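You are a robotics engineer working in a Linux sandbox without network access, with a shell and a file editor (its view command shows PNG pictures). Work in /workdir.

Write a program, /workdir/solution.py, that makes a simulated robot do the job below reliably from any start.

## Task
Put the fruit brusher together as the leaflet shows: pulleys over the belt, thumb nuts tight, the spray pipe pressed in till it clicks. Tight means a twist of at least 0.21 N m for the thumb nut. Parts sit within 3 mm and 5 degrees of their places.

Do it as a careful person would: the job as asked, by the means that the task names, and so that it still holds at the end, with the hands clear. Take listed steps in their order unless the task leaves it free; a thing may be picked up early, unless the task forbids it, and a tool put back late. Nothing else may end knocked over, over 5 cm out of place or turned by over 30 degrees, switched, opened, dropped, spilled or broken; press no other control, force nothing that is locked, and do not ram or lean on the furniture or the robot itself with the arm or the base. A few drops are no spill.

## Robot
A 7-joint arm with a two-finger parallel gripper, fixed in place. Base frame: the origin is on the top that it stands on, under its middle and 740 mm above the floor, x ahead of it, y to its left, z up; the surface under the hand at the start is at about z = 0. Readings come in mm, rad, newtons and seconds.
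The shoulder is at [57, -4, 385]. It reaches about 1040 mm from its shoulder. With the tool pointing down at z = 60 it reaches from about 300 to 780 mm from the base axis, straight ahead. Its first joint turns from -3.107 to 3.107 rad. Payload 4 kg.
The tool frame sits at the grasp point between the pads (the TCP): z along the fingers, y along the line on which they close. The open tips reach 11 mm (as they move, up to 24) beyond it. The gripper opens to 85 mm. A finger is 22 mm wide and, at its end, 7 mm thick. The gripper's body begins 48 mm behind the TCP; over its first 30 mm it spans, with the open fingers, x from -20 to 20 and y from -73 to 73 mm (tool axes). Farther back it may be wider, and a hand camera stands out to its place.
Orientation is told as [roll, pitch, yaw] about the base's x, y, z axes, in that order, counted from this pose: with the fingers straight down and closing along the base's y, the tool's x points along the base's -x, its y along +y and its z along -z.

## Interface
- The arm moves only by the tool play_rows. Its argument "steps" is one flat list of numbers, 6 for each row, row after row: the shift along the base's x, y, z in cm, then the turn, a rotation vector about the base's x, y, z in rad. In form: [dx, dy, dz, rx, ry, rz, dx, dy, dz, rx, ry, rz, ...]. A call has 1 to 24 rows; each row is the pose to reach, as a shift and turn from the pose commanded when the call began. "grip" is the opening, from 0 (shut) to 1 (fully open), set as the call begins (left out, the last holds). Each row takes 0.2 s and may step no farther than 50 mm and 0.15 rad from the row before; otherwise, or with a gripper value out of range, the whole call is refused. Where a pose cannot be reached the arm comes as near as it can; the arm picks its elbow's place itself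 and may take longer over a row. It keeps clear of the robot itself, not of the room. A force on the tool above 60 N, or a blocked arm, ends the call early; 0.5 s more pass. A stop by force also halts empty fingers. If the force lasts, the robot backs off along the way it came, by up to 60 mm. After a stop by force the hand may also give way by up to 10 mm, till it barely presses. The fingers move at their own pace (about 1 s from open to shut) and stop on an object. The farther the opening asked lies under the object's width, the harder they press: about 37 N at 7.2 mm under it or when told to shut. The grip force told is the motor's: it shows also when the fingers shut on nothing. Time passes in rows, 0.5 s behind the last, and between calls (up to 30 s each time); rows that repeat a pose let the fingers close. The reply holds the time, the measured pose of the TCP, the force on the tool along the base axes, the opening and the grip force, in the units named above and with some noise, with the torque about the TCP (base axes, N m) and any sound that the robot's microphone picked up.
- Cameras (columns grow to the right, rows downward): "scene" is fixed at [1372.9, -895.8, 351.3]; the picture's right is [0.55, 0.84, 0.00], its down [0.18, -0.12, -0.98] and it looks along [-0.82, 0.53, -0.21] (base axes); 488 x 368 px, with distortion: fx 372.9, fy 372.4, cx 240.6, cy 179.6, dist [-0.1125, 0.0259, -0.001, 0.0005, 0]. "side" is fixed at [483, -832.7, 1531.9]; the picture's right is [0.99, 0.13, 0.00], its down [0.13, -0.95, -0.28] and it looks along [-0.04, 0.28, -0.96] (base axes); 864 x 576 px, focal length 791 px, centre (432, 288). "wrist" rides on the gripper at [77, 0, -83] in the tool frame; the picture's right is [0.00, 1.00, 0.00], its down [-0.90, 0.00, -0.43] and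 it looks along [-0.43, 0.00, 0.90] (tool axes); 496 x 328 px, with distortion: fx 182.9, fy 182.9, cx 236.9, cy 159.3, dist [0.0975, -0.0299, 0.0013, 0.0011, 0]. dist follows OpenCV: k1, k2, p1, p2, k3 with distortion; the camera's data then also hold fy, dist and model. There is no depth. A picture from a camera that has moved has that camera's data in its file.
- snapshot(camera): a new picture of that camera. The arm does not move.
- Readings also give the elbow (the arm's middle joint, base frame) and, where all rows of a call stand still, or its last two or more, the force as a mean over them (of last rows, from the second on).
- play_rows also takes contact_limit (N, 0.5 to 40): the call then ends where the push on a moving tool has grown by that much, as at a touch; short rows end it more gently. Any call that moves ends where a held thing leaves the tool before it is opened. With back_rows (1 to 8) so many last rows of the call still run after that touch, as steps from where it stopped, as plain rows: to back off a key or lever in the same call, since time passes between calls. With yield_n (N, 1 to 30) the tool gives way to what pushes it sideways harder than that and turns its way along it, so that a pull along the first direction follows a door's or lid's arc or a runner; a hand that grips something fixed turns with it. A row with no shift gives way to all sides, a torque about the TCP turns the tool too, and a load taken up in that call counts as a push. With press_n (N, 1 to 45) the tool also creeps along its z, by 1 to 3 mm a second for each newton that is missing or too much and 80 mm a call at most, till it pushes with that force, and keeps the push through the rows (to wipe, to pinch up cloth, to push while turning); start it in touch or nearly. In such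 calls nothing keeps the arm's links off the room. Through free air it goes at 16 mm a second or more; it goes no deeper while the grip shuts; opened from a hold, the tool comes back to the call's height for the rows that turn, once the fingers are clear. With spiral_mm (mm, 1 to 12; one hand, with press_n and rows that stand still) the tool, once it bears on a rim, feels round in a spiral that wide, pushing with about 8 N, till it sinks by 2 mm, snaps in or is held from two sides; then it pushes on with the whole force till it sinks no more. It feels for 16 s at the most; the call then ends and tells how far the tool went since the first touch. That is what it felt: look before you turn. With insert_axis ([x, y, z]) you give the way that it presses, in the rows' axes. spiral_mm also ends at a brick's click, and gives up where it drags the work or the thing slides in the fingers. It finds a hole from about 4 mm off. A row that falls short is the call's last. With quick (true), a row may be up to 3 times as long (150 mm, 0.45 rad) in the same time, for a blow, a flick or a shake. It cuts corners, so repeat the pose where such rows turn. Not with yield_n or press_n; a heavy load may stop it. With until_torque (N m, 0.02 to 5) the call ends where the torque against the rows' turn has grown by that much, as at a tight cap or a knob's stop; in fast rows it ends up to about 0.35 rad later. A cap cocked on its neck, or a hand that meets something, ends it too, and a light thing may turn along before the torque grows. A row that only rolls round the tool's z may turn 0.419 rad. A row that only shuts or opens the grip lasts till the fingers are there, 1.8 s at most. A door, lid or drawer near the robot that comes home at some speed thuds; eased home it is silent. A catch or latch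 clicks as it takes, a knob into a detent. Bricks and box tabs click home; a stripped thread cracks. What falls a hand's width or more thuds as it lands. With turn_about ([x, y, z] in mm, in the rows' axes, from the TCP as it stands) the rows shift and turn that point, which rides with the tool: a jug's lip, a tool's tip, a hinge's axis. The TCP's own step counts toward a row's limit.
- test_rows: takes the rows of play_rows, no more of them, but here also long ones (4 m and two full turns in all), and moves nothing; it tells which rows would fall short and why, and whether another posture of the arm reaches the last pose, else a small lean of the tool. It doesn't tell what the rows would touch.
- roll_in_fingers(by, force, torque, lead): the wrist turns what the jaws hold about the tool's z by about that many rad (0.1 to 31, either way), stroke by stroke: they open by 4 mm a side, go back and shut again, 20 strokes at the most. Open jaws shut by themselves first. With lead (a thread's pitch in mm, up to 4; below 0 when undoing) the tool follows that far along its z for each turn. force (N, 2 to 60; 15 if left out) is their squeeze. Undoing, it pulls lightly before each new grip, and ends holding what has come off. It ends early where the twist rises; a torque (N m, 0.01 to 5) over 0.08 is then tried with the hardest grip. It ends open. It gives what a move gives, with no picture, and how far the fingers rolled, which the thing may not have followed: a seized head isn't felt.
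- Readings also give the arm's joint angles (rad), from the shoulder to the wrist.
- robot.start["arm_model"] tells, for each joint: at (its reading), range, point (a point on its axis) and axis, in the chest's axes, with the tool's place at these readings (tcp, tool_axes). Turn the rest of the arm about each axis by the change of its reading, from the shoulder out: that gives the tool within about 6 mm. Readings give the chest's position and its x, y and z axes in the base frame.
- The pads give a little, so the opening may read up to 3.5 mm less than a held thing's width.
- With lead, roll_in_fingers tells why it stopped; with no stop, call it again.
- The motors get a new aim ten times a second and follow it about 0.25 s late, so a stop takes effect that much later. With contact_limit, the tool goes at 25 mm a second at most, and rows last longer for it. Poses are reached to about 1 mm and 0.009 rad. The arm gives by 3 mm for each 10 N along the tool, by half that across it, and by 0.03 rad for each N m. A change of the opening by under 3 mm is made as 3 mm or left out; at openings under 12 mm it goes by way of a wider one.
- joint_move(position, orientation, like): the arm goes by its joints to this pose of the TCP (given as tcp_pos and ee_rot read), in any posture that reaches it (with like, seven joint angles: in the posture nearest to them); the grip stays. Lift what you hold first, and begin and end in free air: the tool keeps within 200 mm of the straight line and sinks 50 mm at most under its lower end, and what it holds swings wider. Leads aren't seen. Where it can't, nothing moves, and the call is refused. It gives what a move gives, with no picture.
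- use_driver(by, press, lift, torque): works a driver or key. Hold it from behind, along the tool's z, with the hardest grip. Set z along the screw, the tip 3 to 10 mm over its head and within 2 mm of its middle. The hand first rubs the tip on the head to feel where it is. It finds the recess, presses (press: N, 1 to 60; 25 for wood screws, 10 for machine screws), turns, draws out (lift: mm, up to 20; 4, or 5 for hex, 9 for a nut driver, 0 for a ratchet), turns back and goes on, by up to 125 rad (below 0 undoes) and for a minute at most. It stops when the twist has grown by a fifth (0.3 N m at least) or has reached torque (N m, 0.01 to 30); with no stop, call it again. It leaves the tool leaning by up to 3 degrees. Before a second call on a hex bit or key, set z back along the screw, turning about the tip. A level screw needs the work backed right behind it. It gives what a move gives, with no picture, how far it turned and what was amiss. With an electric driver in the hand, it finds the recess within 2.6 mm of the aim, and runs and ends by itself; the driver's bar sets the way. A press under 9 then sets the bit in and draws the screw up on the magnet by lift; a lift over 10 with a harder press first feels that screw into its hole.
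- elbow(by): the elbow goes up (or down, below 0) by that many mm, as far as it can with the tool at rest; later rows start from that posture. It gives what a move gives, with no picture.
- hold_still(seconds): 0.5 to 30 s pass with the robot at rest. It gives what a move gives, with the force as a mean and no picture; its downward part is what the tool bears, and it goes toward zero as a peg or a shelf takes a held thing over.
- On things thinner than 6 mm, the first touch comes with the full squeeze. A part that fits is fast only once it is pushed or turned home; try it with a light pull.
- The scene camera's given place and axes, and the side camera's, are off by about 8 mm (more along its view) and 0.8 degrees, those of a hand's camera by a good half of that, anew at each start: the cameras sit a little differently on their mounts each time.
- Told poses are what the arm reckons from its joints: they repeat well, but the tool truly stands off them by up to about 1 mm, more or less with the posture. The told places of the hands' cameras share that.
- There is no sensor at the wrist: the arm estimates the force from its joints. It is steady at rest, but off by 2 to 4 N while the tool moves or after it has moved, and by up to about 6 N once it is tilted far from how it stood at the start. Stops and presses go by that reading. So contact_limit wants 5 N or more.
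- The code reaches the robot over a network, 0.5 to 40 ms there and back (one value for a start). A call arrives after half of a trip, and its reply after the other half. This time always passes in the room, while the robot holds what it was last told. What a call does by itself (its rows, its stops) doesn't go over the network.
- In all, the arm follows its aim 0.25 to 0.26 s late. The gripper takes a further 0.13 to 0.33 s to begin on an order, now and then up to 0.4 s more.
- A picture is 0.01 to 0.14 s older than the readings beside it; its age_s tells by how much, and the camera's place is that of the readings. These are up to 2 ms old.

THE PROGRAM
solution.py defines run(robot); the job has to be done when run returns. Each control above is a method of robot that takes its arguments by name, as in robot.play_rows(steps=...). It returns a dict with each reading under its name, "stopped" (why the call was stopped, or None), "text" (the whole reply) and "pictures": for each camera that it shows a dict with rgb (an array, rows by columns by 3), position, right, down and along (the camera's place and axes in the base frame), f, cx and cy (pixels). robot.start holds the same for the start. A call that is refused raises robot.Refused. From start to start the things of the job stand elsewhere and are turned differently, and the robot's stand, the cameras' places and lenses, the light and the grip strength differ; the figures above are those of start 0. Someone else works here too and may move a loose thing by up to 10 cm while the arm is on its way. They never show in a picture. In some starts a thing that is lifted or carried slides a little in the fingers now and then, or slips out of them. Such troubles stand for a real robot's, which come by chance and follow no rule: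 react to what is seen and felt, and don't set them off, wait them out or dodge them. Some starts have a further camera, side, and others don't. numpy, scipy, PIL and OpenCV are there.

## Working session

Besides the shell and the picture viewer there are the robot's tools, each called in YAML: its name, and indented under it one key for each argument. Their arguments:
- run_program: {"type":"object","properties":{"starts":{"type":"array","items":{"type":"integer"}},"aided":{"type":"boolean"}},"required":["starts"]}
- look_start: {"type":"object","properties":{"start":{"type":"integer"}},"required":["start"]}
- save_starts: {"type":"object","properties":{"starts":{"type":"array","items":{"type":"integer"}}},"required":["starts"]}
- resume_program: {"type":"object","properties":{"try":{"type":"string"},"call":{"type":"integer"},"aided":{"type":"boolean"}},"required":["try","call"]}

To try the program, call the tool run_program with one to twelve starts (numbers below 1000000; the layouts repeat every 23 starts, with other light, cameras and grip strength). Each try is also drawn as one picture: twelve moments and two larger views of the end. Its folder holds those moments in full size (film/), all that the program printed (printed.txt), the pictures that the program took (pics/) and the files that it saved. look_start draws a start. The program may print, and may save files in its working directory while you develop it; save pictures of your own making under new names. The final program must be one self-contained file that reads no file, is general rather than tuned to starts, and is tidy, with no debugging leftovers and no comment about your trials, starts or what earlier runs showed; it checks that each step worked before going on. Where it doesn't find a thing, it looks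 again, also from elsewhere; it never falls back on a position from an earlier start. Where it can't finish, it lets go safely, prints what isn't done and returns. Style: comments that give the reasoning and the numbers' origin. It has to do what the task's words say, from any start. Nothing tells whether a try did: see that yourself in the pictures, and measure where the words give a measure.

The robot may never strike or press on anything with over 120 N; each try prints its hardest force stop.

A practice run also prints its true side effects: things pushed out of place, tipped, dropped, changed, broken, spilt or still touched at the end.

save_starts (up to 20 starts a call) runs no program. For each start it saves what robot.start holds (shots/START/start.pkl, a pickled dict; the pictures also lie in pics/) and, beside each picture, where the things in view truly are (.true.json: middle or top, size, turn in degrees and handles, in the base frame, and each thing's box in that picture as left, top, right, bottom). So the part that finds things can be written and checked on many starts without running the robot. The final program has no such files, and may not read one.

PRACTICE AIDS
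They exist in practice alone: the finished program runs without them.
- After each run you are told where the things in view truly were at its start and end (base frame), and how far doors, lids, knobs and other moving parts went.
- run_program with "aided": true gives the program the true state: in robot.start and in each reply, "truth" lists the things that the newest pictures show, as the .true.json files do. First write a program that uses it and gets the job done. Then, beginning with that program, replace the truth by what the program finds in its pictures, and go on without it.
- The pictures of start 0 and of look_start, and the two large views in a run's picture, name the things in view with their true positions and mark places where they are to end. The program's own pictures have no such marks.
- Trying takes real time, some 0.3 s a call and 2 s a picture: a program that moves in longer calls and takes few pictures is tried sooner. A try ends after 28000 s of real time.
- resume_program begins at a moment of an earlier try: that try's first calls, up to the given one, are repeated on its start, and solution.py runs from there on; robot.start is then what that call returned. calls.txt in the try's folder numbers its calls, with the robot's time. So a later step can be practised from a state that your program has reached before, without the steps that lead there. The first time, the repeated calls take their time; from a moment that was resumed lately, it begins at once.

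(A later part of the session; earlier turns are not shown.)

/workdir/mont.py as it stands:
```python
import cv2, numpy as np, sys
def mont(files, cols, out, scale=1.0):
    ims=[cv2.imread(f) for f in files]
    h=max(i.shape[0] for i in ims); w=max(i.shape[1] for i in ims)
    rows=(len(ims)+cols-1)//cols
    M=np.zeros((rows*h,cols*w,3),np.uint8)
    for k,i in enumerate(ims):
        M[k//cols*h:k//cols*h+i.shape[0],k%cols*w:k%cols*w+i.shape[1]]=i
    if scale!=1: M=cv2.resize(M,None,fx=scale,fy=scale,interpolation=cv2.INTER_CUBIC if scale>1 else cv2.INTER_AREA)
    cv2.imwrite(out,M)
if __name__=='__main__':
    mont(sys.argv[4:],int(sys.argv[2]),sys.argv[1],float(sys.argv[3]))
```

```bash
cd /workdir; ls shots/{12..24}/pics | grep -c side.png; python3 mont.py v/a.png 3 0.65 $(ls shots/{12..23}/pics/000_side.png); python3 - <<'E'
import pickle, json, numpy as np
for s in list(range(25))+[46]:
    d=pickle.load(open(f'shots/{s}/start.pkl','rb'))
    th={}
    allt=[]
    for c in d['pictures']:
        t=json.load(open(f'shots/{s}/pics/000_{c}.true.json'))['things']
        if len(t)>len(allt): allt=t
    r=[np.hypot(*t['centre'][:2]) for t in allt]
    names=set(t['name'] for t in allt)
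    print(s,d['tcp_pos'],d['ee_rot'],list(d['pictures']),len(allt),'r',int(min(r)),int(max(r)), 'z',min(t['foot_top_z'][0] for t in allt), [t['size'] for t in allt if t['name']=='clamp bar'][:1], [t['size'] for t in allt if 'roller' in t['name']][:1],[t['size'] for t in allt if 'block' in t['name']][:1],d['joint angles'], d['pictures']['wrist']['f'])
E
```

```text
13
0 [434.7, -326.1, 344.0] [0.0, 0.0, 0.0] ['scene', 'wrist', 'side'] 16 r 282 960 z 0.0 [[220.0, 20.0, 16.0]] [[52.0, 212.0, 52.0]] [[28.0, 19.0, 30.0]] [-0.646, 0.492, 0.117, 1.41, -0.058, 1.243, -2.374] 182.9
1 [507.7, 195.1, 292.4] [0.0, -0.002, 0.0] ['scene', 'wrist', 'side'] 16 r 342 872 z 0.0 [[220.0, 20.0, 16.0]] [[52.0, 212.0, 52.0]] [[28.0, 19.0, 30.0]] [0.014, 0.616, -0.651, 1.518, 0.396, 1.14, 2.398] 182.9
2 [428.1, 326.9, 331.3] [0.0, 0.0, 0.0] ['scene', 'wrist', 'side'] 16 r 227 954 z 0.0 [[220.0, 20.0, 16.0]] [[52.0, 212.0, 52.0]] [[28.0, 19.0, 30.0]] [0.604, 0.504, -0.188, 1.443, 0.098, 1.203, 2.335] 182.9
3 [507.2, 352.3, 285.4] [0.0, 0.0, 0.0] ['scene', 'wrist', 'side'] 16 r 278 770 z 0.0 [[220.0, 20.0, 16.0]] [[52.0, 212.0, 52.0]] [[28.0, 19.0, 30.0]] [0.59, 0.719, -0.147, 1.21, 0.103, 1.222, 2.405] 182.9
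4 [449.3, 207.7, 286.1] [0.0, 0.0, -0.002] ['scene', 'wrist', 'side'] 16 r 290 863 z 0.0 [[220.0, 20.0, 16.0]] [[52.0, 212.0, 52.0]] [[28.0, 19.0, 30.0]] [0.101, 0.503, -0.569, 1.695, 0.307, 1.033, 2.368] 182.9
5 [420.7, 194.0, 372.5] [0.0, 0.0, 0.0] ['scene', 'wrist', 'side'] 16 r 250 832 z 0.0 [[220.0, 20.0, 16.0]] [[52.0, 212.0, 52.0]] [[28.0, 19.0, 30.0]] [0.0, 0.349, -0.672, 1.63, 0.227, 1.243, 2.424] 182.9
6 [524.1, 144.0, 367.9] [0.0, 0.0, -0.003] ['scene', 'wrist', 'side'] 16 r 249 945 z 0.0 [[220.0, 20.0, 16.0]] [[52.0, 212.0, 52.0]] [[28.0, 19.0, 30.0]] [-0.19, 0.59, -0.853, 1.375, 0.442, 1.37, 2.473] 182.9
7 [341.1, 296.4, 364.1] [0.0, -0.002, 0.002] ['scene', 'wrist', 'side'] 16 r 324 867 z 0.0 [[220.0, 20.0, 16.0]] [[52.0, 212.0, 52.0]] [[28.0, 19.0, 30.0]] [0.782, 0.281, -0.037, 1.667, 0.01, 1.192, 2.323] 182.9
8 [525.1, -59.9, 296.1] [0.0, -0.002, 0.0] ['scene', 'wrist', 'side'] 16 r 308 971 z 0.0 [[220.0, 20.0, 16.0]] [[52.0, 212.0, 52.0]] [[28.0, 19.0, 30.0]] [0.459, 0.611, 0.951, 1.623, -0.527, 1.185, -2.531] 182.9
9 [472.9, 139.8, 354.6] [0.0, 0.0, 0.002] ['scene', 'wrist', 'side'] 16 r 268 909 z 0.0 [[220.0, 20.0, 16.0]] [[52.0, 212.0, 52.0]] [[28.0, 19.0, 30.0]] [-0.23, 0.475, -0.834, 1.58, 0.365, 1.25, 2.477] 182.9
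10 [522.1, -151.5, 338.0] [0.0, -0.001, 0.0] ['scene', 'wrist', 'side'] 16 r 280 951 z 0.0 [[220.0, 20.0, 16.0]] [[52.0, 212.0, 52.0]] [[28.0, 19.0, 30.0]] [0.175, 0.555, 0.808, 1.482, -0.41, 1.278, -2.464] 182.9
11 [159.7, -430.2, 366.9] [0.002, 0.002, 0.0] ['scene', 'wrist', 'side'] 16 r 251 841 z 0.0 [[220.0, 20.0, 16.0]] [[52.0, 212.0, 52.0]] [[28.0, 19.0, 30.0]] [-1.292, 0.351, 0.079, 1.555, -0.028, 1.239, -1.77] 182.9
12 [502.7, -36.7, 328.8] [0.0, 0.0, -0.002] ['scene', 'wrist', 'side'] 16 r 193 925 z 0.0 [[220.0, 20.0, 16.0]] [[52.0, 212.0, 52.0]] [[28.0, 19.0, 30.0]] [0.461, 0.466, 0.806, 1.646, -0.356, 1.185, -2.714] 182.9
13 [326.8, -322.6, 304.1] [0.0, 0.0, 0.0] ['scene', 'wrist', 'side'] 16 r 267 902 z 0.0 [[220.0, 20.0, 16.0]] [[52.0, 212.0, 52.0]] [[28.0, 19.0, 30.0]] [-0.84, 0.365, 0.059, 1.756, -0.024, 1.023, -2.234] 182.9
14 [431.8, -16.1, 380.9] [0.0, -0.002, 0.0] ['scene', 'wrist', 'side'] 16 r 297 1009 z 0.0 [[220.0, 20.0, 16.0]] [[52.0, 212.0, 52.0]] [[28.0, 19.0, 30.0]] [2.098, -0.766, 1.393, 1.766, 0.752, 1.55, 2.351] 182.9
15 [423.8, 177.9, 362.7] [0.0, 0.0, 0.0] ['scene', 'wrist', 'side'] 16 r 337 1026 z 0.0 [[220.0, 20.0, 16.0]] [[52.0, 212.0, 52.0]] [[28.0, 19.0, 30.0]] [-0.079, 0.36, -0.728, 1.663, 0.253, 1.215, 2.435] 182.9
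16 [561.0, -145.2, 301.8] [0.0, 0.002, 0.002] ['scene', 'wrist', 'side'] 16 r 236 853 z 0.0 [[220.0, 20.0, 16.0]] [[52.0, 212.0, 52.0]] [[28.0, 19.0, 30.0]] [0.161, 0.674, 0.791, 1.408, -0.483, 1.258, -2.471] 182.9
17 [422.5, -341.3, 310.6] [0.0, 0.0, 0.0] ['scene', 'wrist', 'side'] 16 r 261 839 z 0.0 [[220.0, 20.0, 16.0]] [[52.0, 212.0, 52.0]] [[28.0, 19.0, 30.0]] [-0.702, 0.524, 0.087, 1.468, -0.047, 1.15, -2.344] 182.9
18 [482.3, 95.1, 392.4] [0.0, 0.0, 0.0] ['scene', 'wrist', 'side'] 16 r 263 1017 z 0.0 [[220.0, 20.0, 16.0]] [[52.0, 212.0, 52.0]] [[28.0, 19.0, 30.0]] [-0.48, 0.548, -1.147, 1.499, 0.501, 1.417, 2.454] 182.9
19 [458.2, -291.8, 356.5] [-0.002, 0.0, -0.002] ['scene', 'wrist', 'side'] 16 r 256 896 z 0.0 [[220.0, 20.0, 16.0]] [[52.0, 212.0, 52.0]] [[28.0, 19.0, 30.0]] [-0.449, 0.48, 0.297, 1.401, -0.14, 1.279, -2.389] 182.9
20 [397.8, 327.0, 320.4] [0.0, 0.0, 0.0] ['scene', 'wrist', 'side'] 16 r 251 947 z 0.0 [[220.0, 20.0, 16.0]] [[52.0, 212.0, 52.0]] [[28.0, 19.0, 30.0]] [0.661, 0.464, -0.159, 1.546, 0.079, 1.136, 2.306] 182.9
21 [418.7, -195.6, 287.8] [0.0, 0.0, 0.0] ['scene', 'wrist', 'side'] 16 r 301 959 z 0.0 [[220.0, 20.0, 16.0]] [[52.0, 212.0, 52.0]] [[28.0, 19.0, 30.0]] [-0.12, 0.389, 0.518, 1.829, -0.229, 0.983, -2.409] 182.9
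22 [530.0, -314.4, 291.5] [0.0, -0.002, 0.0] ['scene', 'wrist', 'side'] 16 r 253 885 z 0.0 [[220.0, 20.0, 16.0]] [[52.0, 212.0, 52.0]] [[28.0, 19.0, 30.0]] [-0.375, 0.712, 0.419, 1.236, -0.284, 1.248, -2.351] 182.9
23 [498.7, 25.8, 355.6] [0.0, 0.0, 0.002] ['scene', 'wrist', 'side'] 16 r 282 960 z 0.0 [[220.0, 20.0, 16.0]] [[52.0, 212.0, 52.0]] [[28.0, 19.0, 30.0]] [-0.536, 0.511, -0.92, 1.566, 0.419, 1.274, 2.698] 182.9
24 [542.1, 38.8, 315.2] [0.0, 0.0, 0.0] ['scene', 'wrist', 'side'] 16 r 342 872 z 0.0 [[220.0, 20.0, 16.0]] [[52.0, 212.0, 52.0]] [[28.0, 19.0, 30.0]] [-0.478, 0.693, -0.986, 1.489, 0.59, 1.278, 2.569] 182.9
46 [493.2, -95.8, 361.3] [0.004, -0.001, -0.003] ['scene', 'wrist', 'side'] 16 r 282 960 z 0.0 [[220.0, 20.0, 16.0]] [[52.0, 212.0, 52.0]] [[28.0, 19.0, 30.0]] [0.297, 0.415, 0.759, 1.581, -0.3, 1.262, -2.632] 182.9
```

View /workdir/v/a.png

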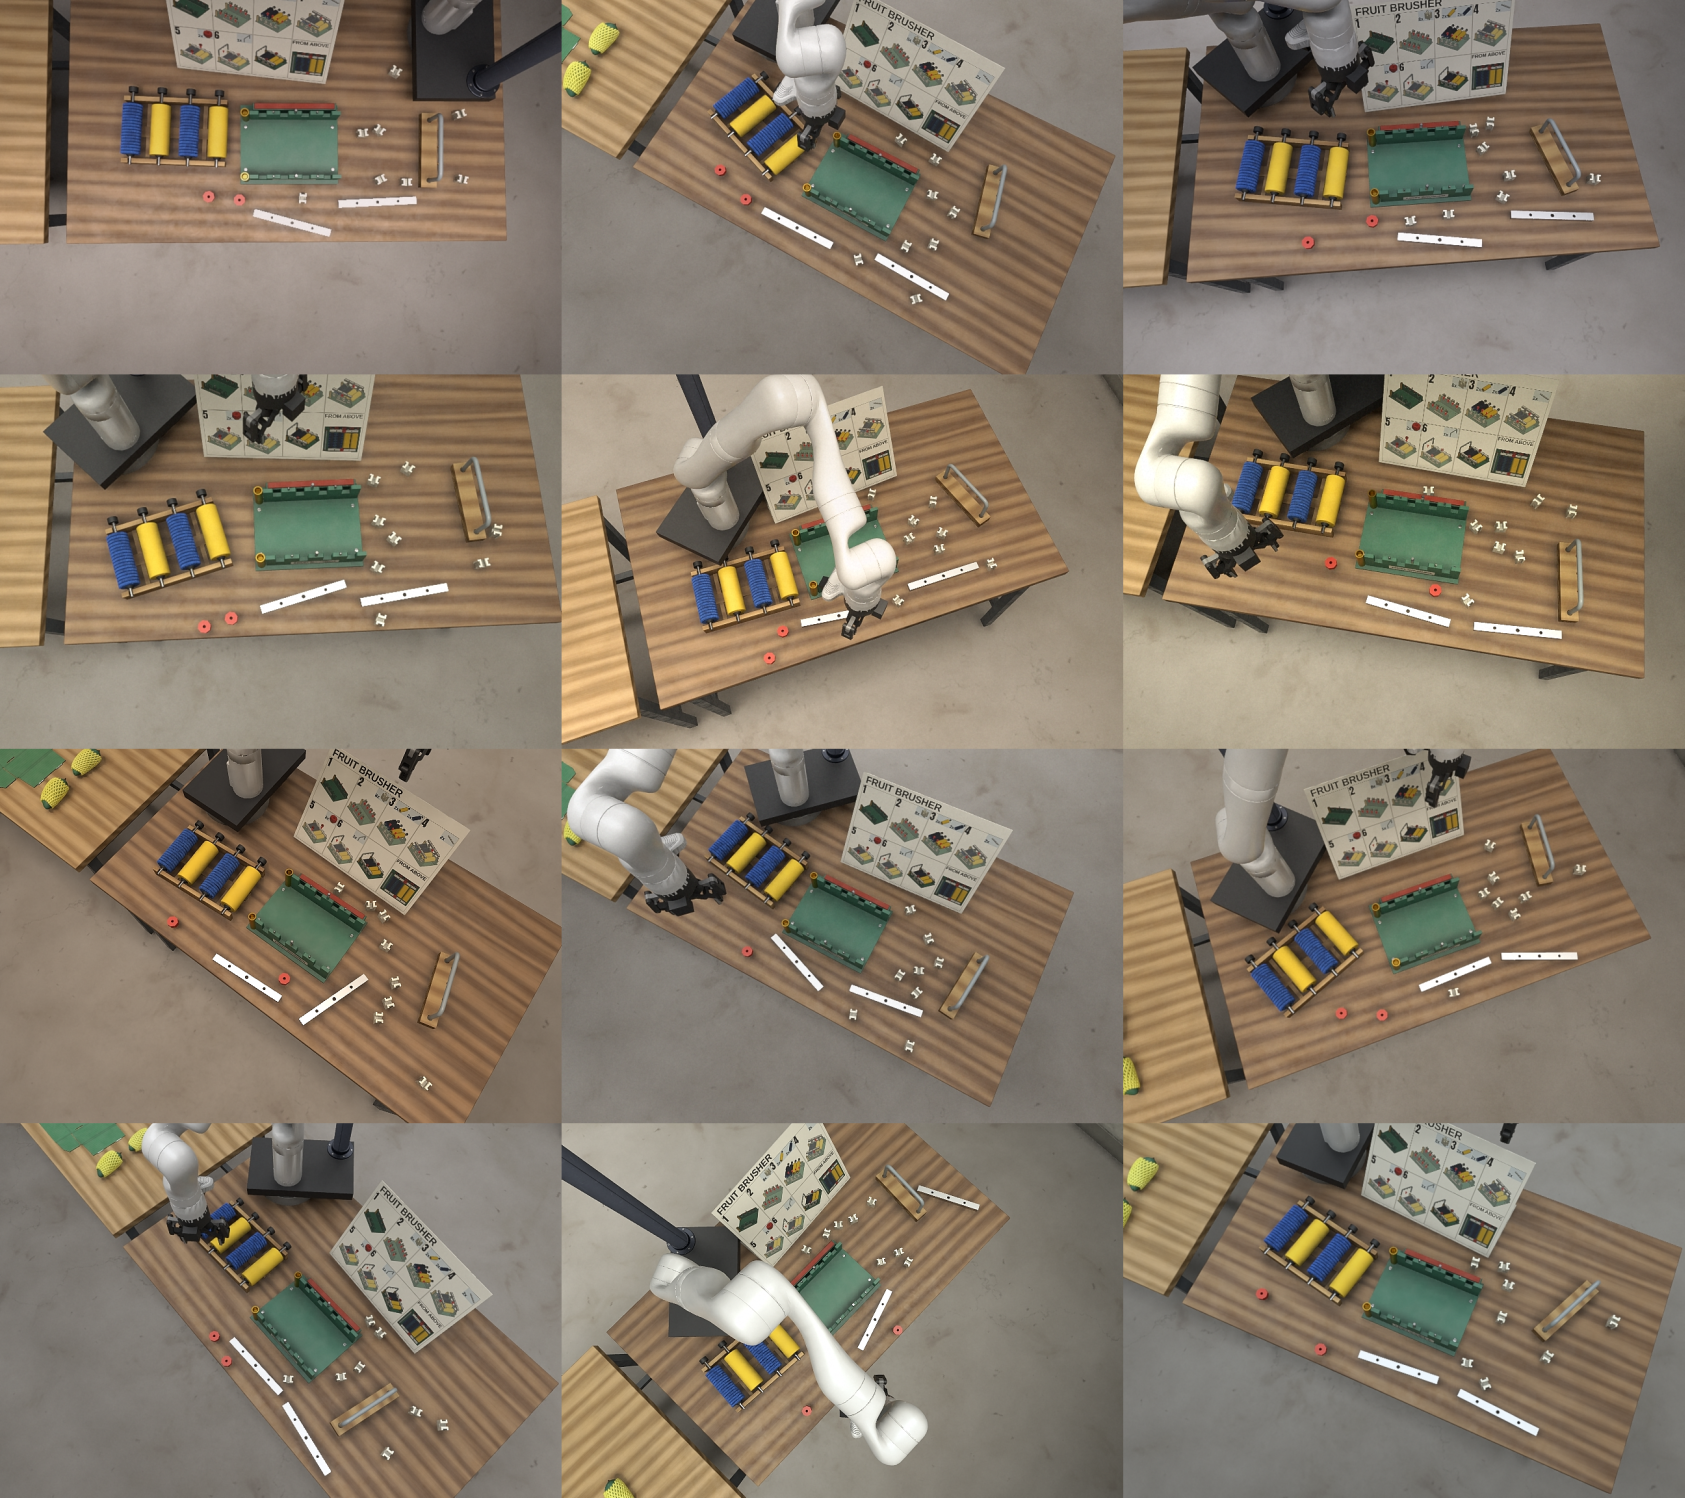

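```bash
cd /workdir; mkdir -p dev; cat > dev/xlib.py <<'E'
import numpy as np, cv2, math, pickle, time
from scipy.spatial.transform import Rotation as Rot
R0=np.diag([-1.,1.,-1.])
def rot_of(rpy): return Rot.from_euler('xyz',rpy).as_matrix()@R0
def rpy_of(R): return Rot.from_matrix(R@R0.T).as_euler('xyz')
def rz(a): return Rot.from_rotvec([0,0,a]).as_matrix()
def rv(v): return Rot.from_rotvec(v).as_matrix()
def down(yaw,tilt=0.):
    return rz(yaw)@rv([0,tilt,0])@R0
class X:
    def __init__(s,robot):
        s.r=robot; s.last=robot.start; s.shots=[]
        s.sync()
    def sync(s):
        s.p=np.array(s.last['tcp_pos'],float); s.R=rot_of(s.last['ee_rot'])
    def go(s,p,R=None,step=45,**kw):
        p=np.array(p,float); R=s.R if R is None else R
        while True:
            d=p-s.p; w=Rot.from_matrix(R@s.R.T).as_rotvec()
            n=max(1,int(np.ceil(max(np.linalg.norm(d)/step,np.linalg.norm(w)/0.14))))
            m=min(n,24); rows=[]
            for i in range(1,m+1): rows+=list(d*i/n/10)+list(w*i/n)
            s.last=s.r.play_rows(steps=[float(v) for v in rows],**kw)
            s.p=s.p+d*m/n; s.R=rv(w*m/n)@s.R
            if s.last['stopped']:
                print('STOP',s.last['stopped']); s.sync(); return s.last
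            if m==n: return s.last
    def grip(s,w):
        s.last=s.r.play_rows(steps=[0.]*6,grip=w/85); return s.last
    def snap(s,cam='wrist',tag=''):
        s.last=s.r.snapshot(camera=cam)
        pic=dict(s.last['pictures'][cam]); pic['tcp']=s.last['tcp_pos']; pic['rot']=s.last['ee_rot']; pic['tag']=tag; pic['cam']=cam
        pic['q']=s.last['joint angles']; pic['truth']=s.last.get('truth')
        s.shots.append(pic); return pic
    def save(s): pickle.dump(s.shots,open('shots.pkl','wb'))
    def look(s,target,yaw,dist,lean=0.):
        # put the camera's axis on target; lean = camera axis tilt from vertical
        R=down(yaw,0.444-lean)
        al=R@np.array([-0.43,0,0.9026]); c=np.array(target,float)-al*dist
        return s.go(c-R@np.array([77,0,-83.]),R)
E
cat > dev/e1.py <<'E'
def run(robot):
    x=X(robot)
    print(robot.start.keys()); print(robot.start.get('truth'))
    t=time.time()
    r=x.go(x.p+[0,0,10]); print(time.time()-t); print(r['text']); print(r.keys(), type(r['pictures']), list(r['pictures']))
    t=time.time()
    r=robot.hold_still(seconds=0.5); print(r['text'], time.time()-t)
    t=time.time()
    x.snap(); print(x.last['text'], time.time()-t)
    r=robot.test_rows(steps=[50,0,-30,0,0,0]); print(r)
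    r=robot.test_rows(steps=[5,0,-3,0,0,0]); print(r)
    # leaflet
    for tx in (300,390,480,560):
        x.go([tx,-270,280],down(np.pi/2,-0.35)); x.snap(tag='leaf')
    for tx in (560,470,380,290):
        x.go([tx,-170,170],down(np.pi/2,-0.30)); x.snap(tag='leaf')
    for tx in (290,380,470,560):
        x.go([tx,-110,270],down(np.pi/2,-0.45)); x.snap(tag='leaf')
    x.go([450,-300,300],down(np.pi/2,0))
    x.save()
E
cat dev/xlib.py dev/e1.py > solution.py; python3 - <<'E'
import pickle, numpy as np
d=pickle.load(open('shots/0/start.pkl','rb'))['pictures']['side']
def hit(u,v,z):
    r=d['along']+d['right']*(u-d['cx'])/d['f']+d['down']*(v-d['cy'])/d['f']
    return d['position']+r*(z-d['position'][2])/r[2]
print(hit(325,145,0),hit(527,180,0)); 
for z in (200,250,300): print(hit(328,7,z),hit(547,48,z))
print(hit(395,205,60),hit(383,288,60),hit(377,303,0),hit(513,320,0))
print(hit(603,262,20),hit(660,175,20))
E
```

```text
[155.33691999 -97.83674156   0.        ] [ 590.38092056 -121.96716962    0.        ]
[153.38432527 101.13147194 200.        ] [587.55947778  65.78301372 200.        ]
[165.758215    66.07510615 250.        ] [583.63427777  32.05364163 250.        ]
[178.13210474  31.01874036 300.        ] [579.70907777  -1.67573046 300.        ]
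[ 329.52844175 -238.71693056   60.        ] [ 331.52019445 -413.25367371   60.        ] [ 318.0812911 -428.7989945    0.       ] [ 592.35744092 -427.894359      0.        ]
[ 758.09262718 -289.68813333   20.        ] [862.17037476 -83.60260399  20.        ]
```

run_program:
  starts: [0]
  aided: true

```text
start 0: the program crashed; ended at 2 s after 3 calls; force stops 0; side effects: none; picture: runs/004_start0/film.png
truly, at the start (base frame, mm): bearing block middle [647.0, -196.0, 15.0], turned 0.0 degrees; bearing block middle [663.0, -290.0, 15.0], turned 92.0 degrees; bearing block middle [943.0, -180.0, 15.0], turned 85.0 degrees; bearing block middle [539.0, -172.0, 15.0], turned 97.0 degrees; bearing block middle [685.0, -474.0, 15.0], turned -48.0 degrees; bearing block middle [810.0, -343.0, 15.0], turned 80.0 degrees; bearing block middle [617.0, -149.0, 15.0], turned -167.0 degrees; bearing block middle [622.0, -443.0, 15.0], turned -168.0 degrees; brush roller middle [163.0, -314.0, 33.0], turned -12.0 degrees; brush roller middle [11.0, -282.0, 33.0], turned -12.0 degrees; sponge roller middle [240.0, -330.0, 33.0], turned -12.0 degrees; sponge roller middle [87.0, -298.0, 33.0], turned -12.0 degrees; clamp bar middle [460.0, -524.0, 8.0], turned -175.0 degrees; clamp bar middle [741.0, -528.0, 8.0], turned 177.0 degrees; thumb nut middle [33.0, -490.0, 12.0], turned -55.0 degrees; thumb nut middle [251.0, -564.0, 12.0], turned -53.0 degrees
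truly, at the end (base frame, mm): bearing block middle [647.0, -196.0, 15.0], turned 0.0 degrees; bearing block middle [663.0, -290.0, 15.0], turned 92.0 degrees; bearing block middle [943.0, -180.0, 15.0], turned 85.0 degrees; bearing block middle [539.0, -172.0, 15.0], turned 97.0 degrees; bearing block middle [685.0, -474.0, 15.0], turned -48.0 degrees; bearing block middle [810.0, -343.0, 15.0], turned 80.0 degrees; bearing block middle [617.0, -149.0, 15.0], turned -167.0 degrees; bearing block middle [622.0, -443.0, 15.0], turned -168.0 degrees; brush roller middle [163.0, -314.0, 33.0], turned -12.0 degrees; brush roller middle [11.0, -282.0, 33.0], turned -12.0 degrees; sponge roller middle [240.0, -330.0, 33.0], turned -12.0 degrees; sponge roller middle [87.0, -298.0, 33.0], turned -12.0 degrees; clamp bar middle [460.0, -524.0, 8.0], turned -175.0 degrees; clamp bar middle [741.0, -528.0, 8.0], turned 177.0 degrees; thumb nut middle [33.0, -490.0, 12.0], turned -55.0 degrees; thumb nut middle [251.0, -564.0, 12.0], turned -53.0 degrees
30.0, 33.0], 'size': [52.0, 212.0, 52.0], 'yaw': -12.0, 'tilt': 11, 'foot_top_z': [2.0, 63.0]}, {'name': 'sponge roller', 'centre': [87.0, -298.0, 33.0], 'size': [52.0, 212.0, 52.0], 'yaw': -12.0, 'tilt': 11, 'foot_top_z': [2.0, 63.0]}, {'name': 'clamp bar', 'centre': [460.0, -524.0, 8.0], 'size': [220.0, 20.0, 16.0], 'yaw': -175.0, 'tilt': 0, 'foot_top_z': [0.0, 16.0]}, {'name': 'clamp bar', 'centre': [741.0, -528.0, 8.0], 'size': [220.0, 20.0, 16.0], 'yaw': 177.0, 'tilt': 0, 'foot_top_z': [0.0, 16.0]}, {'name': 'thumb nut', 'centre': [33.0, -490.0, 12.0], 'size': [32.0, 32.0, 23.0], 'yaw': -55.0, 'tilt': 0, 'foot_top_z': [0.0, 23.0]}, {'name': 'thumb nut', 'centre': [251.0, -564.0, 12.0], 'size': [32.0, 32.0, 23.0], 'yaw': -53.0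, 'tilt': 0, 'foot_top_z': [0.0, 23.0]}]
0.4386875629425049
time_s: 0.8
tcp_pos: [434.3, -326.0, 354.5]
ee_rot: [0.0, 0.0, 0.0]
wrist_force: [-1.8, -1.9, -1.3]
ft_torque: [0.38, -0.15, -0.1]
grip_width: 85.1
grasp_force: 0.1
joint angles: [-0.644, 0.483, 0.12, 1.391, -0.058, 1.271, -2.374]
elbow: [214.0, -122.0, 757.2]
joints allow a turn about the tool's z of: [1.396, -6.283]
chest position: [0.0, 0.2, 384.9]
chest axes: [[1.0, 0.0, 0.0], [0.0, 1.0, 0.0], [0.0, 0.0, 1.0]]
dict_keys(['stopped', 'text', 'time_s', 'tcp_pos', 'ee_rot', 'wrist_force', 'ft_torque', 'grip_width', 'grasp_force', 'joint angles', 'elbow', "joints allow a turn about the tool's z of", 'chest position', 'chest axes', 'truth', 'pictures']) <class 'dict'> []
time_s: 1.8
tcp_pos: [434.3, -326.0, 354.0]
ee_rot: [0.0, 0.0, 0.0]
wrist_force: [-1.8, -2.0, -1.2]
mean force: [-1.99, -1.87, -1.1]
ft_torque: [0.39, -0.14, -0.11]
grip_width: 85.1
grasp_force: 0.1
joint angles: [-0.644, 0.483, 0.119, 1.391, -0.058, 1.271, -2.374]
elbow: [214.0, -122.0, 757.2]
chest position: [0.0, 0.2, 384.9]
chest axes: [[1.0, 0.0, 0.0], [0.0, 1.0, 0.0], [0.0, 0.0, 1.0]] 0.758991003036499
Traceback (most recent call last):
  File "solution.py", line 49, in run
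    x.snap(); print(x.last['text'], time.time()-t)
    ~~~~~~^^
  File "solution.py", line 32, in snap
    pic=dict(s.last['pictures'][cam]); pic['tcp']=s.last['tcp_pos']; pic['rot']=s.last['ee_rot']; pic['tag']=tag; pic['cam']=cam
                                                  ~~~~~~^^^^^^^^^^^
KeyError: 'tcp_pos'
```

```bash
cd /workdir; python3 - <<'E'
s=open('dev/xlib.py').read()
s=s.replace("""        s.last=s.r.snapshot(camera=cam)
        pic=dict(s.last['pictures'][cam]);""","""        s.sn=s.r.snapshot(camera=cam)
        pic=dict(s.sn['pictures'][cam]);""").replace("pic['truth']=s.last.get('truth')","pic['truth']=s.sn.get('truth')")
open('dev/xlib.py','w').write(s)
E
cat > dev/e1.py <<'E'
def run(robot):
    x=X(robot)
    r=x.go(x.p+[0,0,10])
    t=time.time()
    x.snap(); print(x.sn['text'], x.sn.keys(), time.time()-t)
    r=robot.test_rows(steps=[50,0,-30,0,0,0]); print(r['text'],r.keys())
    r=robot.test_rows(steps=[5,0,-3,0,0,0]); print(r['text'])
    # leaflet
    for tx in (390,):
        x.go([tx,-270,280],down(np.pi/2,-0.35)); x.snap(tag='leaf')
    print(x.last['text'])
    for tx in (540,440,340,240):
        x.go([tx,-110,140],down(np.pi/2,-0.30)); x.snap(tag='leaf')
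    for tx in (240,340,440,540):
        x.go([tx,-40,240],down(np.pi/2,-0.45)); x.snap(tag='leaf')
    x.go([450,-300,300],down(np.pi/2,0))
    x.save()
E
cat dev/xlib.py dev/e1.py > solution.py
```

```text
(no output)
```

run_program:
  starts: [0]

```text
start 0: the program ran to its end; ended at 16 s after 23 calls; force stops 0; side effects: none; picture: runs/005_start0/film.png
truly, at the start (base frame, mm): bearing block middle [647.0, -196.0, 15.0], turned 0.0 degrees; bearing block middle [663.0, -290.0, 15.0], turned 92.0 degrees; bearing block middle [943.0, -180.0, 15.0], turned 85.0 degrees; bearing block middle [539.0, -172.0, 15.0], turned 97.0 degrees; bearing block middle [685.0, -474.0, 15.0], turned -48.0 degrees; bearing block middle [810.0, -343.0, 15.0], turned 80.0 degrees; bearing block middle [617.0, -149.0, 15.0], turned -167.0 degrees; bearing block middle [622.0, -443.0, 15.0], turned -168.0 degrees; brush roller middle [163.0, -314.0, 33.0], turned -12.0 degrees; brush roller middle [11.0, -282.0, 33.0], turned -12.0 degrees; sponge roller middle [240.0, -330.0, 33.0], turned -12.0 degrees; sponge roller middle [87.0, -298.0, 33.0], turned -12.0 degrees; clamp bar middle [460.0, -524.0, 8.0], turned -175.0 degrees; clamp bar middle [741.0, -528.0, 8.0], turned 177.0 degrees; thumb nut middle [33.0, -490.0, 12.0], turned -55.0 degrees; thumb nut middle [251.0, -564.0, 12.0], turned -53.0 degrees
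truly, at the end (base frame, mm): bearing block middle [647.0, -196.0, 15.0], turned 0.0 degrees; bearing block middle [663.0, -290.0, 15.0], turned 92.0 degrees; bearing block middle [943.0, -180.0, 15.0], turned 85.0 degrees; bearing block middle [539.0, -172.0, 15.0], turned 97.0 degrees; bearing block middle [685.0, -474.0, 15.0], turned -48.0 degrees; bearing block middle [810.0, -343.0, 15.0], turned 80.0 degrees; bearing block middle [617.0, -149.0, 15.0], turned -167.0 degrees; bearing block middle [622.0, -443.0, 15.0], turned -168.0 degrees; brush roller middle [163.0, -314.0, 33.0], turned -12.0 degrees; brush roller middle [11.0, -282.0, 33.0], turned -12.0 degrees; sponge roller middle [240.0, -330.0, 33.0], turned -12.0 degrees; sponge roller middle [87.0, -298.0, 33.0], turned -12.0 degrees; clamp bar middle [460.0, -524.0, 8.0], turned -175.0 degrees; clamp bar middle [741.0, -528.0, 8.0], turned 177.0 degrees; thumb nut middle [33.0, -490.0, 12.0], turned -55.0 degrees; thumb nut middle [251.0, -564.0, 12.0], turned -53.0 degrees
taken dict_keys(['stopped', 'text', 'taken', 'pictures']) 0.9958822727203369
would fall short: row 1 (row 1: joint 4 at its end (1 is at the shoulder); short by 260.0 mm and 0.0 rad; no clear posture reaches the last pose from here) dict_keys(['stopped', 'text', 'would fall short', 'pictures'])
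every row is in reach
time_s: 4.2
tcp_pos: [389.1, -270.2, 279.7]
ee_rot: [0.002, -0.351, 1.568]
wrist_force: [1.0, -0.6, 0.6]
ft_torque: [0.19, 0.28, -0.07]
grip_width: 85.1
grasp_force: 0.0
joint angles: [-1.045, 0.613, -0.309, 1.529, -0.077, 1.271, -0.773]
elbow: [175.0, -210.9, 730.1]
joints allow a turn about the tool's z of: [3.142, -4.887]
chest position: [0.0, 0.2, 384.9]
chest axes: [[1.0, 0.0, 0.0], [0.0, 1.0, 0.0], [0.0, 0.0, 1.0]]
```

```bash
cd /workdir; ls -R runs/005_start0 | head -60; cat runs/005_start0/calls.txt | cut -c1-200 | head -8; python3 mont.py v/a.png 3 1.3 $(ls runs/005_start0/pics/*wrist.png | tail -9)
```

```text
runs/005_start0:
calls.txt
film
film.png
pics
printed.txt
shots.pkl
solution.py

runs/005_start0/film:
00_0s.png
01_0s.png
02_6s.png
03_6s.png
04_6s.png
05_6s.png
06_11s.png
07_11s.png
08_11s.png
09_11s.png
10_16s.png
11_16s.png

runs/005_start0/pics:
000_scene.json
000_scene.png
000_side.json
000_side.png
000_wrist.json
000_wrist.png
002_wrist.json
002_wrist.png
006_wrist.json
006_wrist.png
009_wrist.json
009_wrist.png
011_wrist.json
011_wrist.png
013_wrist.json
013_wrist.png
015_wrist.json
015_wrist.png
017_wrist.json
017_wrist.png
020_wrist.json
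020_wrist.png
022_wrist.json
022_wrist.png
024_wrist.json
024_wrist.png
1 1.2 s play_rows
2 1.2 s snapshot
3 1.2 s test_rows
4 1.2 s test_rows
5 4.2 s play_rows
6 4.2 s snapshot
7 5.8 s play_rows
8 5.8 s snapshot
```

View /workdir/v/a.png

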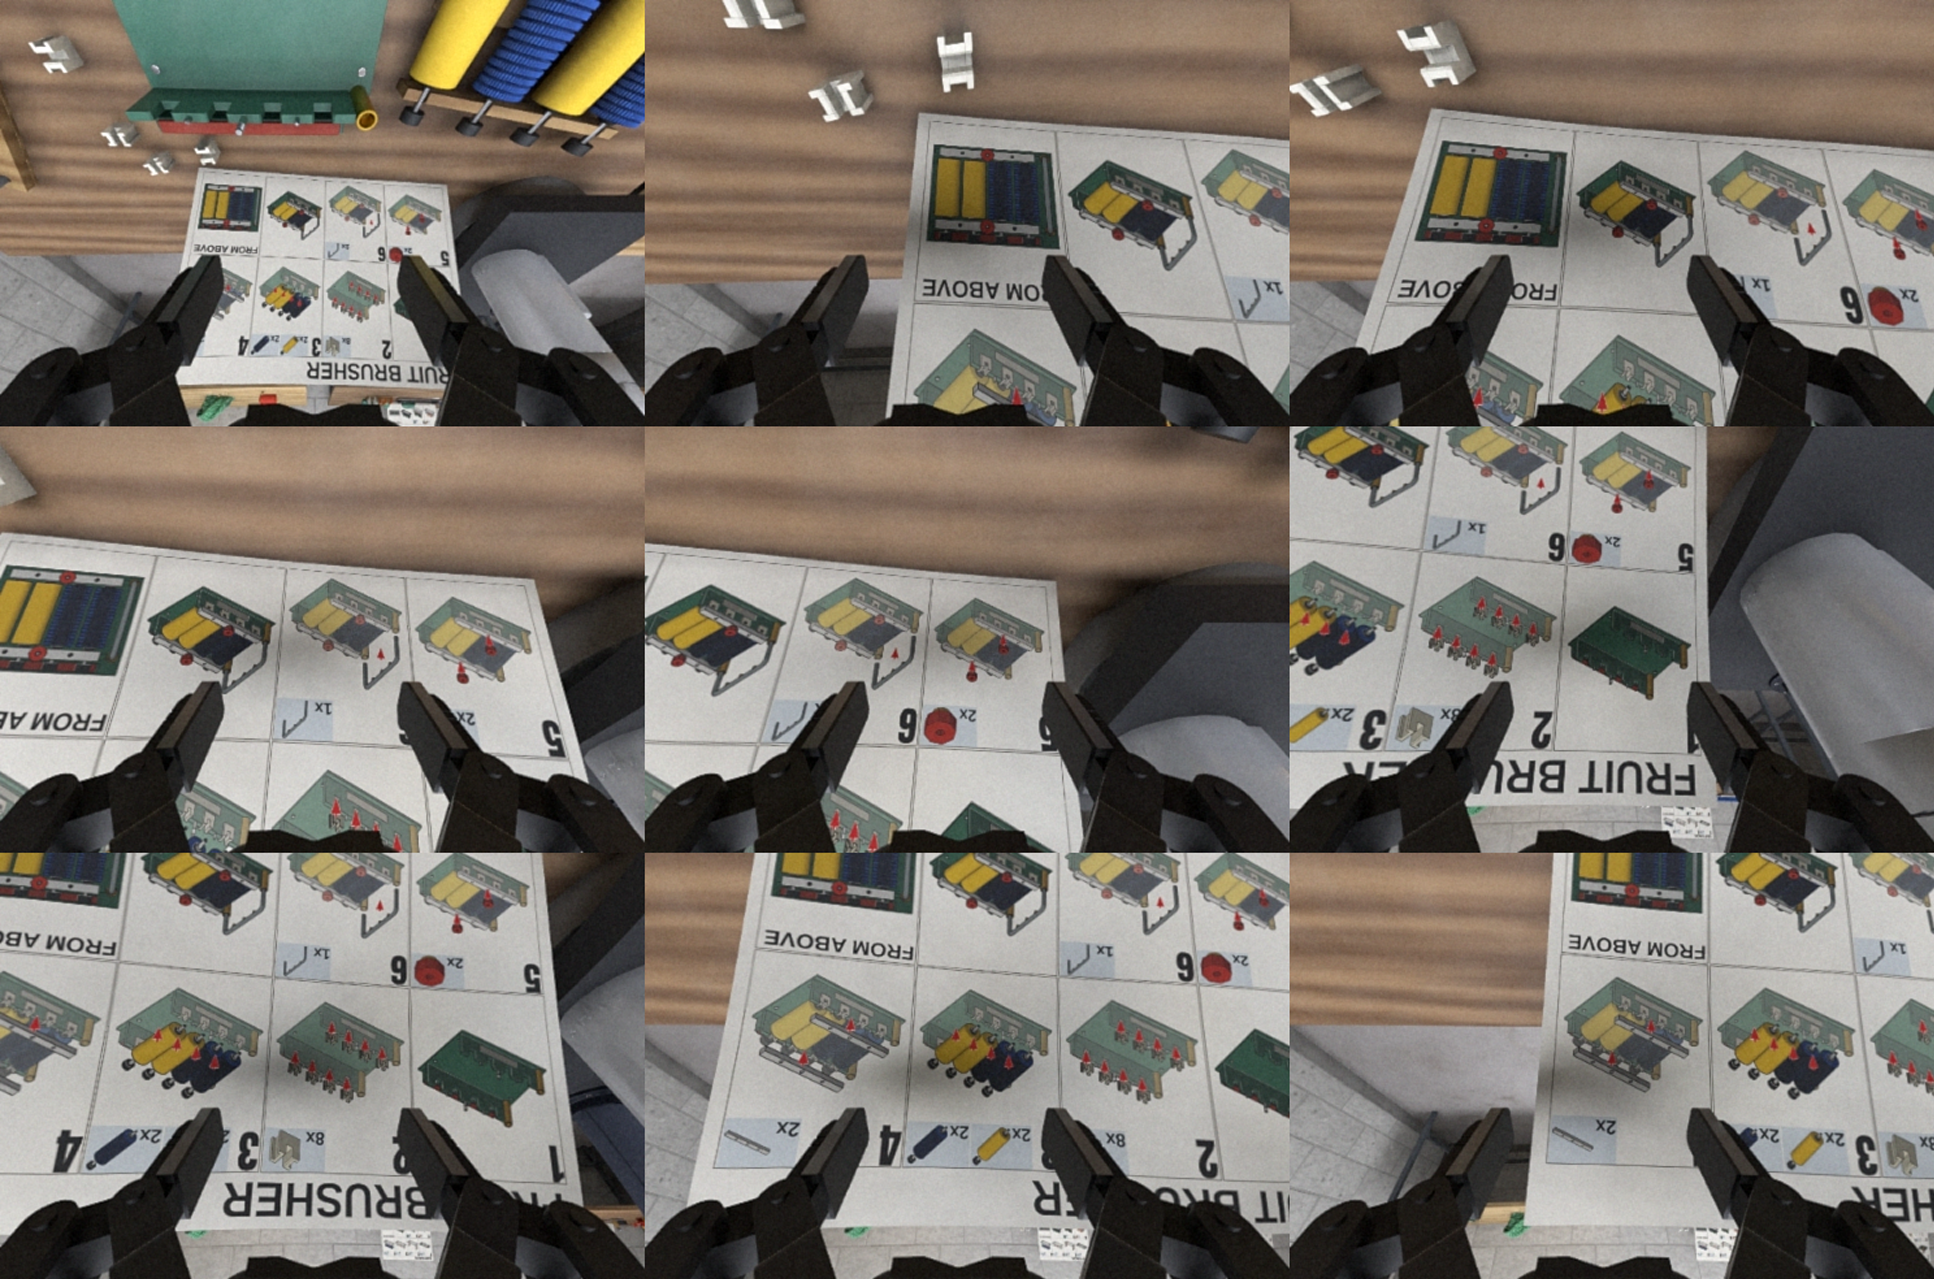

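View /workdir/runs/005_start0/film.png

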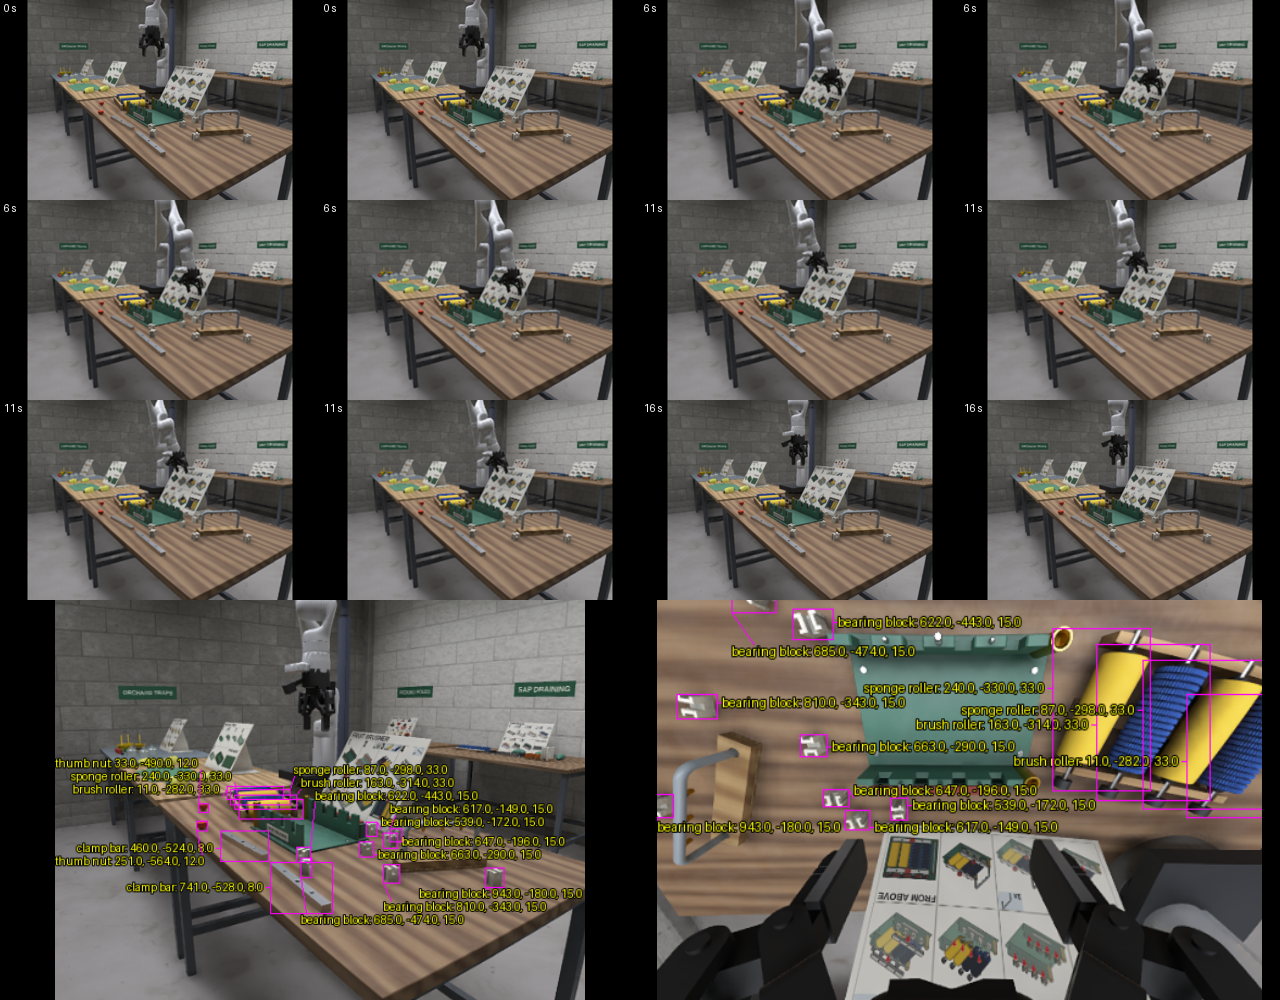

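```bash
cd /workdir; cat > dev/e2.py <<'E'
def run(robot):
    x=X(robot)
    P=np.pi
    C=np.array([460,-330,50.])
    # whole frame, several yaws
    for yaw in (0,P/2,P,):
        x.look(C,yaw-0.0001,270); x.snap(tag='frame')
    x.look(C,P/2,300)
    x.look(C,0,300)
    x.look(C,-P/4,300);x.snap(tag='frame')
    x.look(C,0,300)
    # far wall (belt) from inside
    for tx in (370,460,550):
        x.look([tx,-245,60],P/2,150,0.3); x.snap(tag='beltwall')
    for tx in (550,460,370):
        x.look([tx,-245,60],P/2,150,0.0); x.snap(tag='beltwall')
    for tx in (370,460,550):
        x.look([tx,-410,60],P/2,150,0.0); x.snap(tag='nearwall')
    for tx in (550,460,370):
        x.look([tx,-410,50],P/2,170,0.6); x.snap(tag='nearwall')
    x.look(C,0,300)
    for ty in (-245,-410):
        x.look([360,ty,60],0,160,0.3); x.snap(tag='along')
        x.look([460,ty,60],0,160,0.3); x.snap(tag='along')
        x.look([560,ty,60],0,160,0.3); x.snap(tag='along')
    x.look(C,0,300)
    B=[663,-290,15]
    for yaw,lean,d in ((0,0,135),(0,0.5,135),(P/4,0.5,135),(P/2,0.5,135),(P/2,0.0,135)):
        x.look(B,yaw,d+15,lean); x.snap(tag='block')
    x.look(C,P/2,300)
    for yaw,lean,d in ((P/2,0,150),(P/2,0.5,150)):
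        x.look([460,-524,8],yaw,d,lean); x.snap(tag='bar')
    for yaw,lean,d in ((P/2,0,140),(P/2,0.6,140),(0,0.6,140)):
        x.look([251,-564,12],yaw,d,lean); x.snap(tag='nut')
    x.look([200,-330,33],0,300,0); x.snap(tag='roller')
    x.look([200,-330,33],0,190,0); x.snap(tag='roller')
    x.look([240,-330,33],P/2,200,0.1); x.snap(tag='roller')
    x.look([240,-240,33],P/2,170,0.3); x.snap(tag='roller')
    x.look([220,-430,33],P/2,170,0.5); x.snap(tag='roller')
    x.look(C,0,330)
    x.look([810,-185,60],-0.4,260,0.7); x.snap(tag='pipe')
    x.look([810,-185,60],-0.4,190,0.9); x.snap(tag='pipe')
    x.look([810,-185,60],0.3,220,0.8); x.snap(tag='pipe')
    x.look([810,-185,60],-0.4,220,0.45); x.snap(tag='pipe')
    x.look(C,0,330)
    x.save()
E
cat dev/xlib.py dev/e2.py > solution.py
```

```text
(no output)
```

run_program:
  starts: [0]

```text
start 0: the program ran to its end; ended at 95 s after 90 calls; force stops 0; side effects: none; picture: runs/006_start0/film.png
truly, at the start (base frame, mm): bearing block middle [647.0, -196.0, 15.0], turned 0.0 degrees; bearing block middle [663.0, -290.0, 15.0], turned 92.0 degrees; bearing block middle [943.0, -180.0, 15.0], turned 85.0 degrees; bearing block middle [539.0, -172.0, 15.0], turned 97.0 degrees; bearing block middle [685.0, -474.0, 15.0], turned -48.0 degrees; bearing block middle [810.0, -343.0, 15.0], turned 80.0 degrees; bearing block middle [617.0, -149.0, 15.0], turned -167.0 degrees; bearing block middle [622.0, -443.0, 15.0], turned -168.0 degrees; brush roller middle [163.0, -314.0, 33.0], turned -12.0 degrees; brush roller middle [11.0, -282.0, 33.0], turned -12.0 degrees; sponge roller middle [240.0, -330.0, 33.0], turned -12.0 degrees; sponge roller middle [87.0, -298.0, 33.0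], turned -12.0 degrees; clamp bar middle [460.0, -524.0, 8.0], turned -175.0 degrees; clamp bar middle [741.0, -528.0, 8.0], turned 177.0 degrees; thumb nut middle [33.0, -490.0, 12.0], turned -55.0 degrees; thumb nut middle [251.0, -564.0, 12.0], turned -53.0 degrees
truly, at the end (base frame, mm): bearing block middle [647.0, -196.0, 15.0], turned 0.0 degrees; bearing block middle [663.0, -290.0, 15.0], turned 92.0 degrees; bearing block middle [943.0, -180.0, 15.0], turned 85.0 degrees; bearing block middle [539.0, -172.0, 15.0], turned 97.0 degrees; bearing block middle [685.0, -474.0, 15.0], turned -48.0 degrees; bearing block middle [810.0, -343.0, 15.0], turned 80.0 degrees; bearing block middle [617.0, -149.0, 15.0], turned -167.0 degrees; bearing block middle [622.0, -443.0, 15.0], turned -168.0 degrees; brush roller middle [163.0, -314.0, 33.0], turned -12.0 degrees; brush roller middle [11.0, -282.0, 33.0], turned -12.0 degrees; sponge roller middle [240.0, -330.0, 33.0], turned -12.0 degrees; sponge roller middle [87.0, -298.0, 33.0], turned -12.0 degrees; clamp bar middle [460.0, -524.0, 8.0], turned -175.0 degrees; clamp bar middle [741.0, -528.0, 8.0], turned 177.0 degrees; thumb nut middle [33.0, -490.0, 12.0], turned -55.0 degrees; thumb nut middle [251.0, -564.0, 12.0], turned -53.0 degrees
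```

```bash
cd /workdir; cat > dev/show.py <<'E'
import pickle, sys, cv2, numpy as np
def show(shots, idx, out, cols=2, scale=2, crop=None):
    ims=[]
    for i in idx:
        im=shots[i]['rgb'][:,:,::-1].copy()
        if crop: im=im[crop[1]:crop[3],crop[0]:crop[2]]
        im=cv2.resize(im,None,fx=scale,fy=scale,interpolation=cv2.INTER_CUBIC)
        cv2.putText(im,f"{i} {shots[i].get('tag','')}",(5,20),0,0.7,(0,255,255),2)
        ims.append(im)
    tile(ims,cols,out)
def tile(ims,cols,out):
    h=max(i.shape[0] for i in ims); w=max(i.shape[1] for i in ims)
    M=np.zeros(((len(ims)+cols-1)//cols*h,cols*w,3),np.uint8)
    for k,i in enumerate(ims):
        if i.ndim==2: i=cv2.cvtColor(i,cv2.COLOR_GRAY2BGR)
        M[k//cols*h:k//cols*h+i.shape[0],k%cols*w:k%cols*w+i.shape[1]]=i
    cv2.imwrite(out,M)
if __name__=='__main__':
    sh=pickle.load(open(sys.argv[1]+'/shots.pkl','rb'))
    show(sh,eval(sys.argv[2]),sys.argv[3],int(sys.argv[4]),float(sys.argv[5]),eval(sys.argv[6]) if len(sys.argv)>6 else None)
E
python3 dev/show.py runs/006_start0 "[0,1,4,5,6,8]" v/a.png 2 2 "(0,0,496,260)"; python3 dev/show.py runs/006_start0 "[10,11,13,14,15,17]" v/b.png 2 2 "(0,0,496,260)"
```

```text
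(no output)
```

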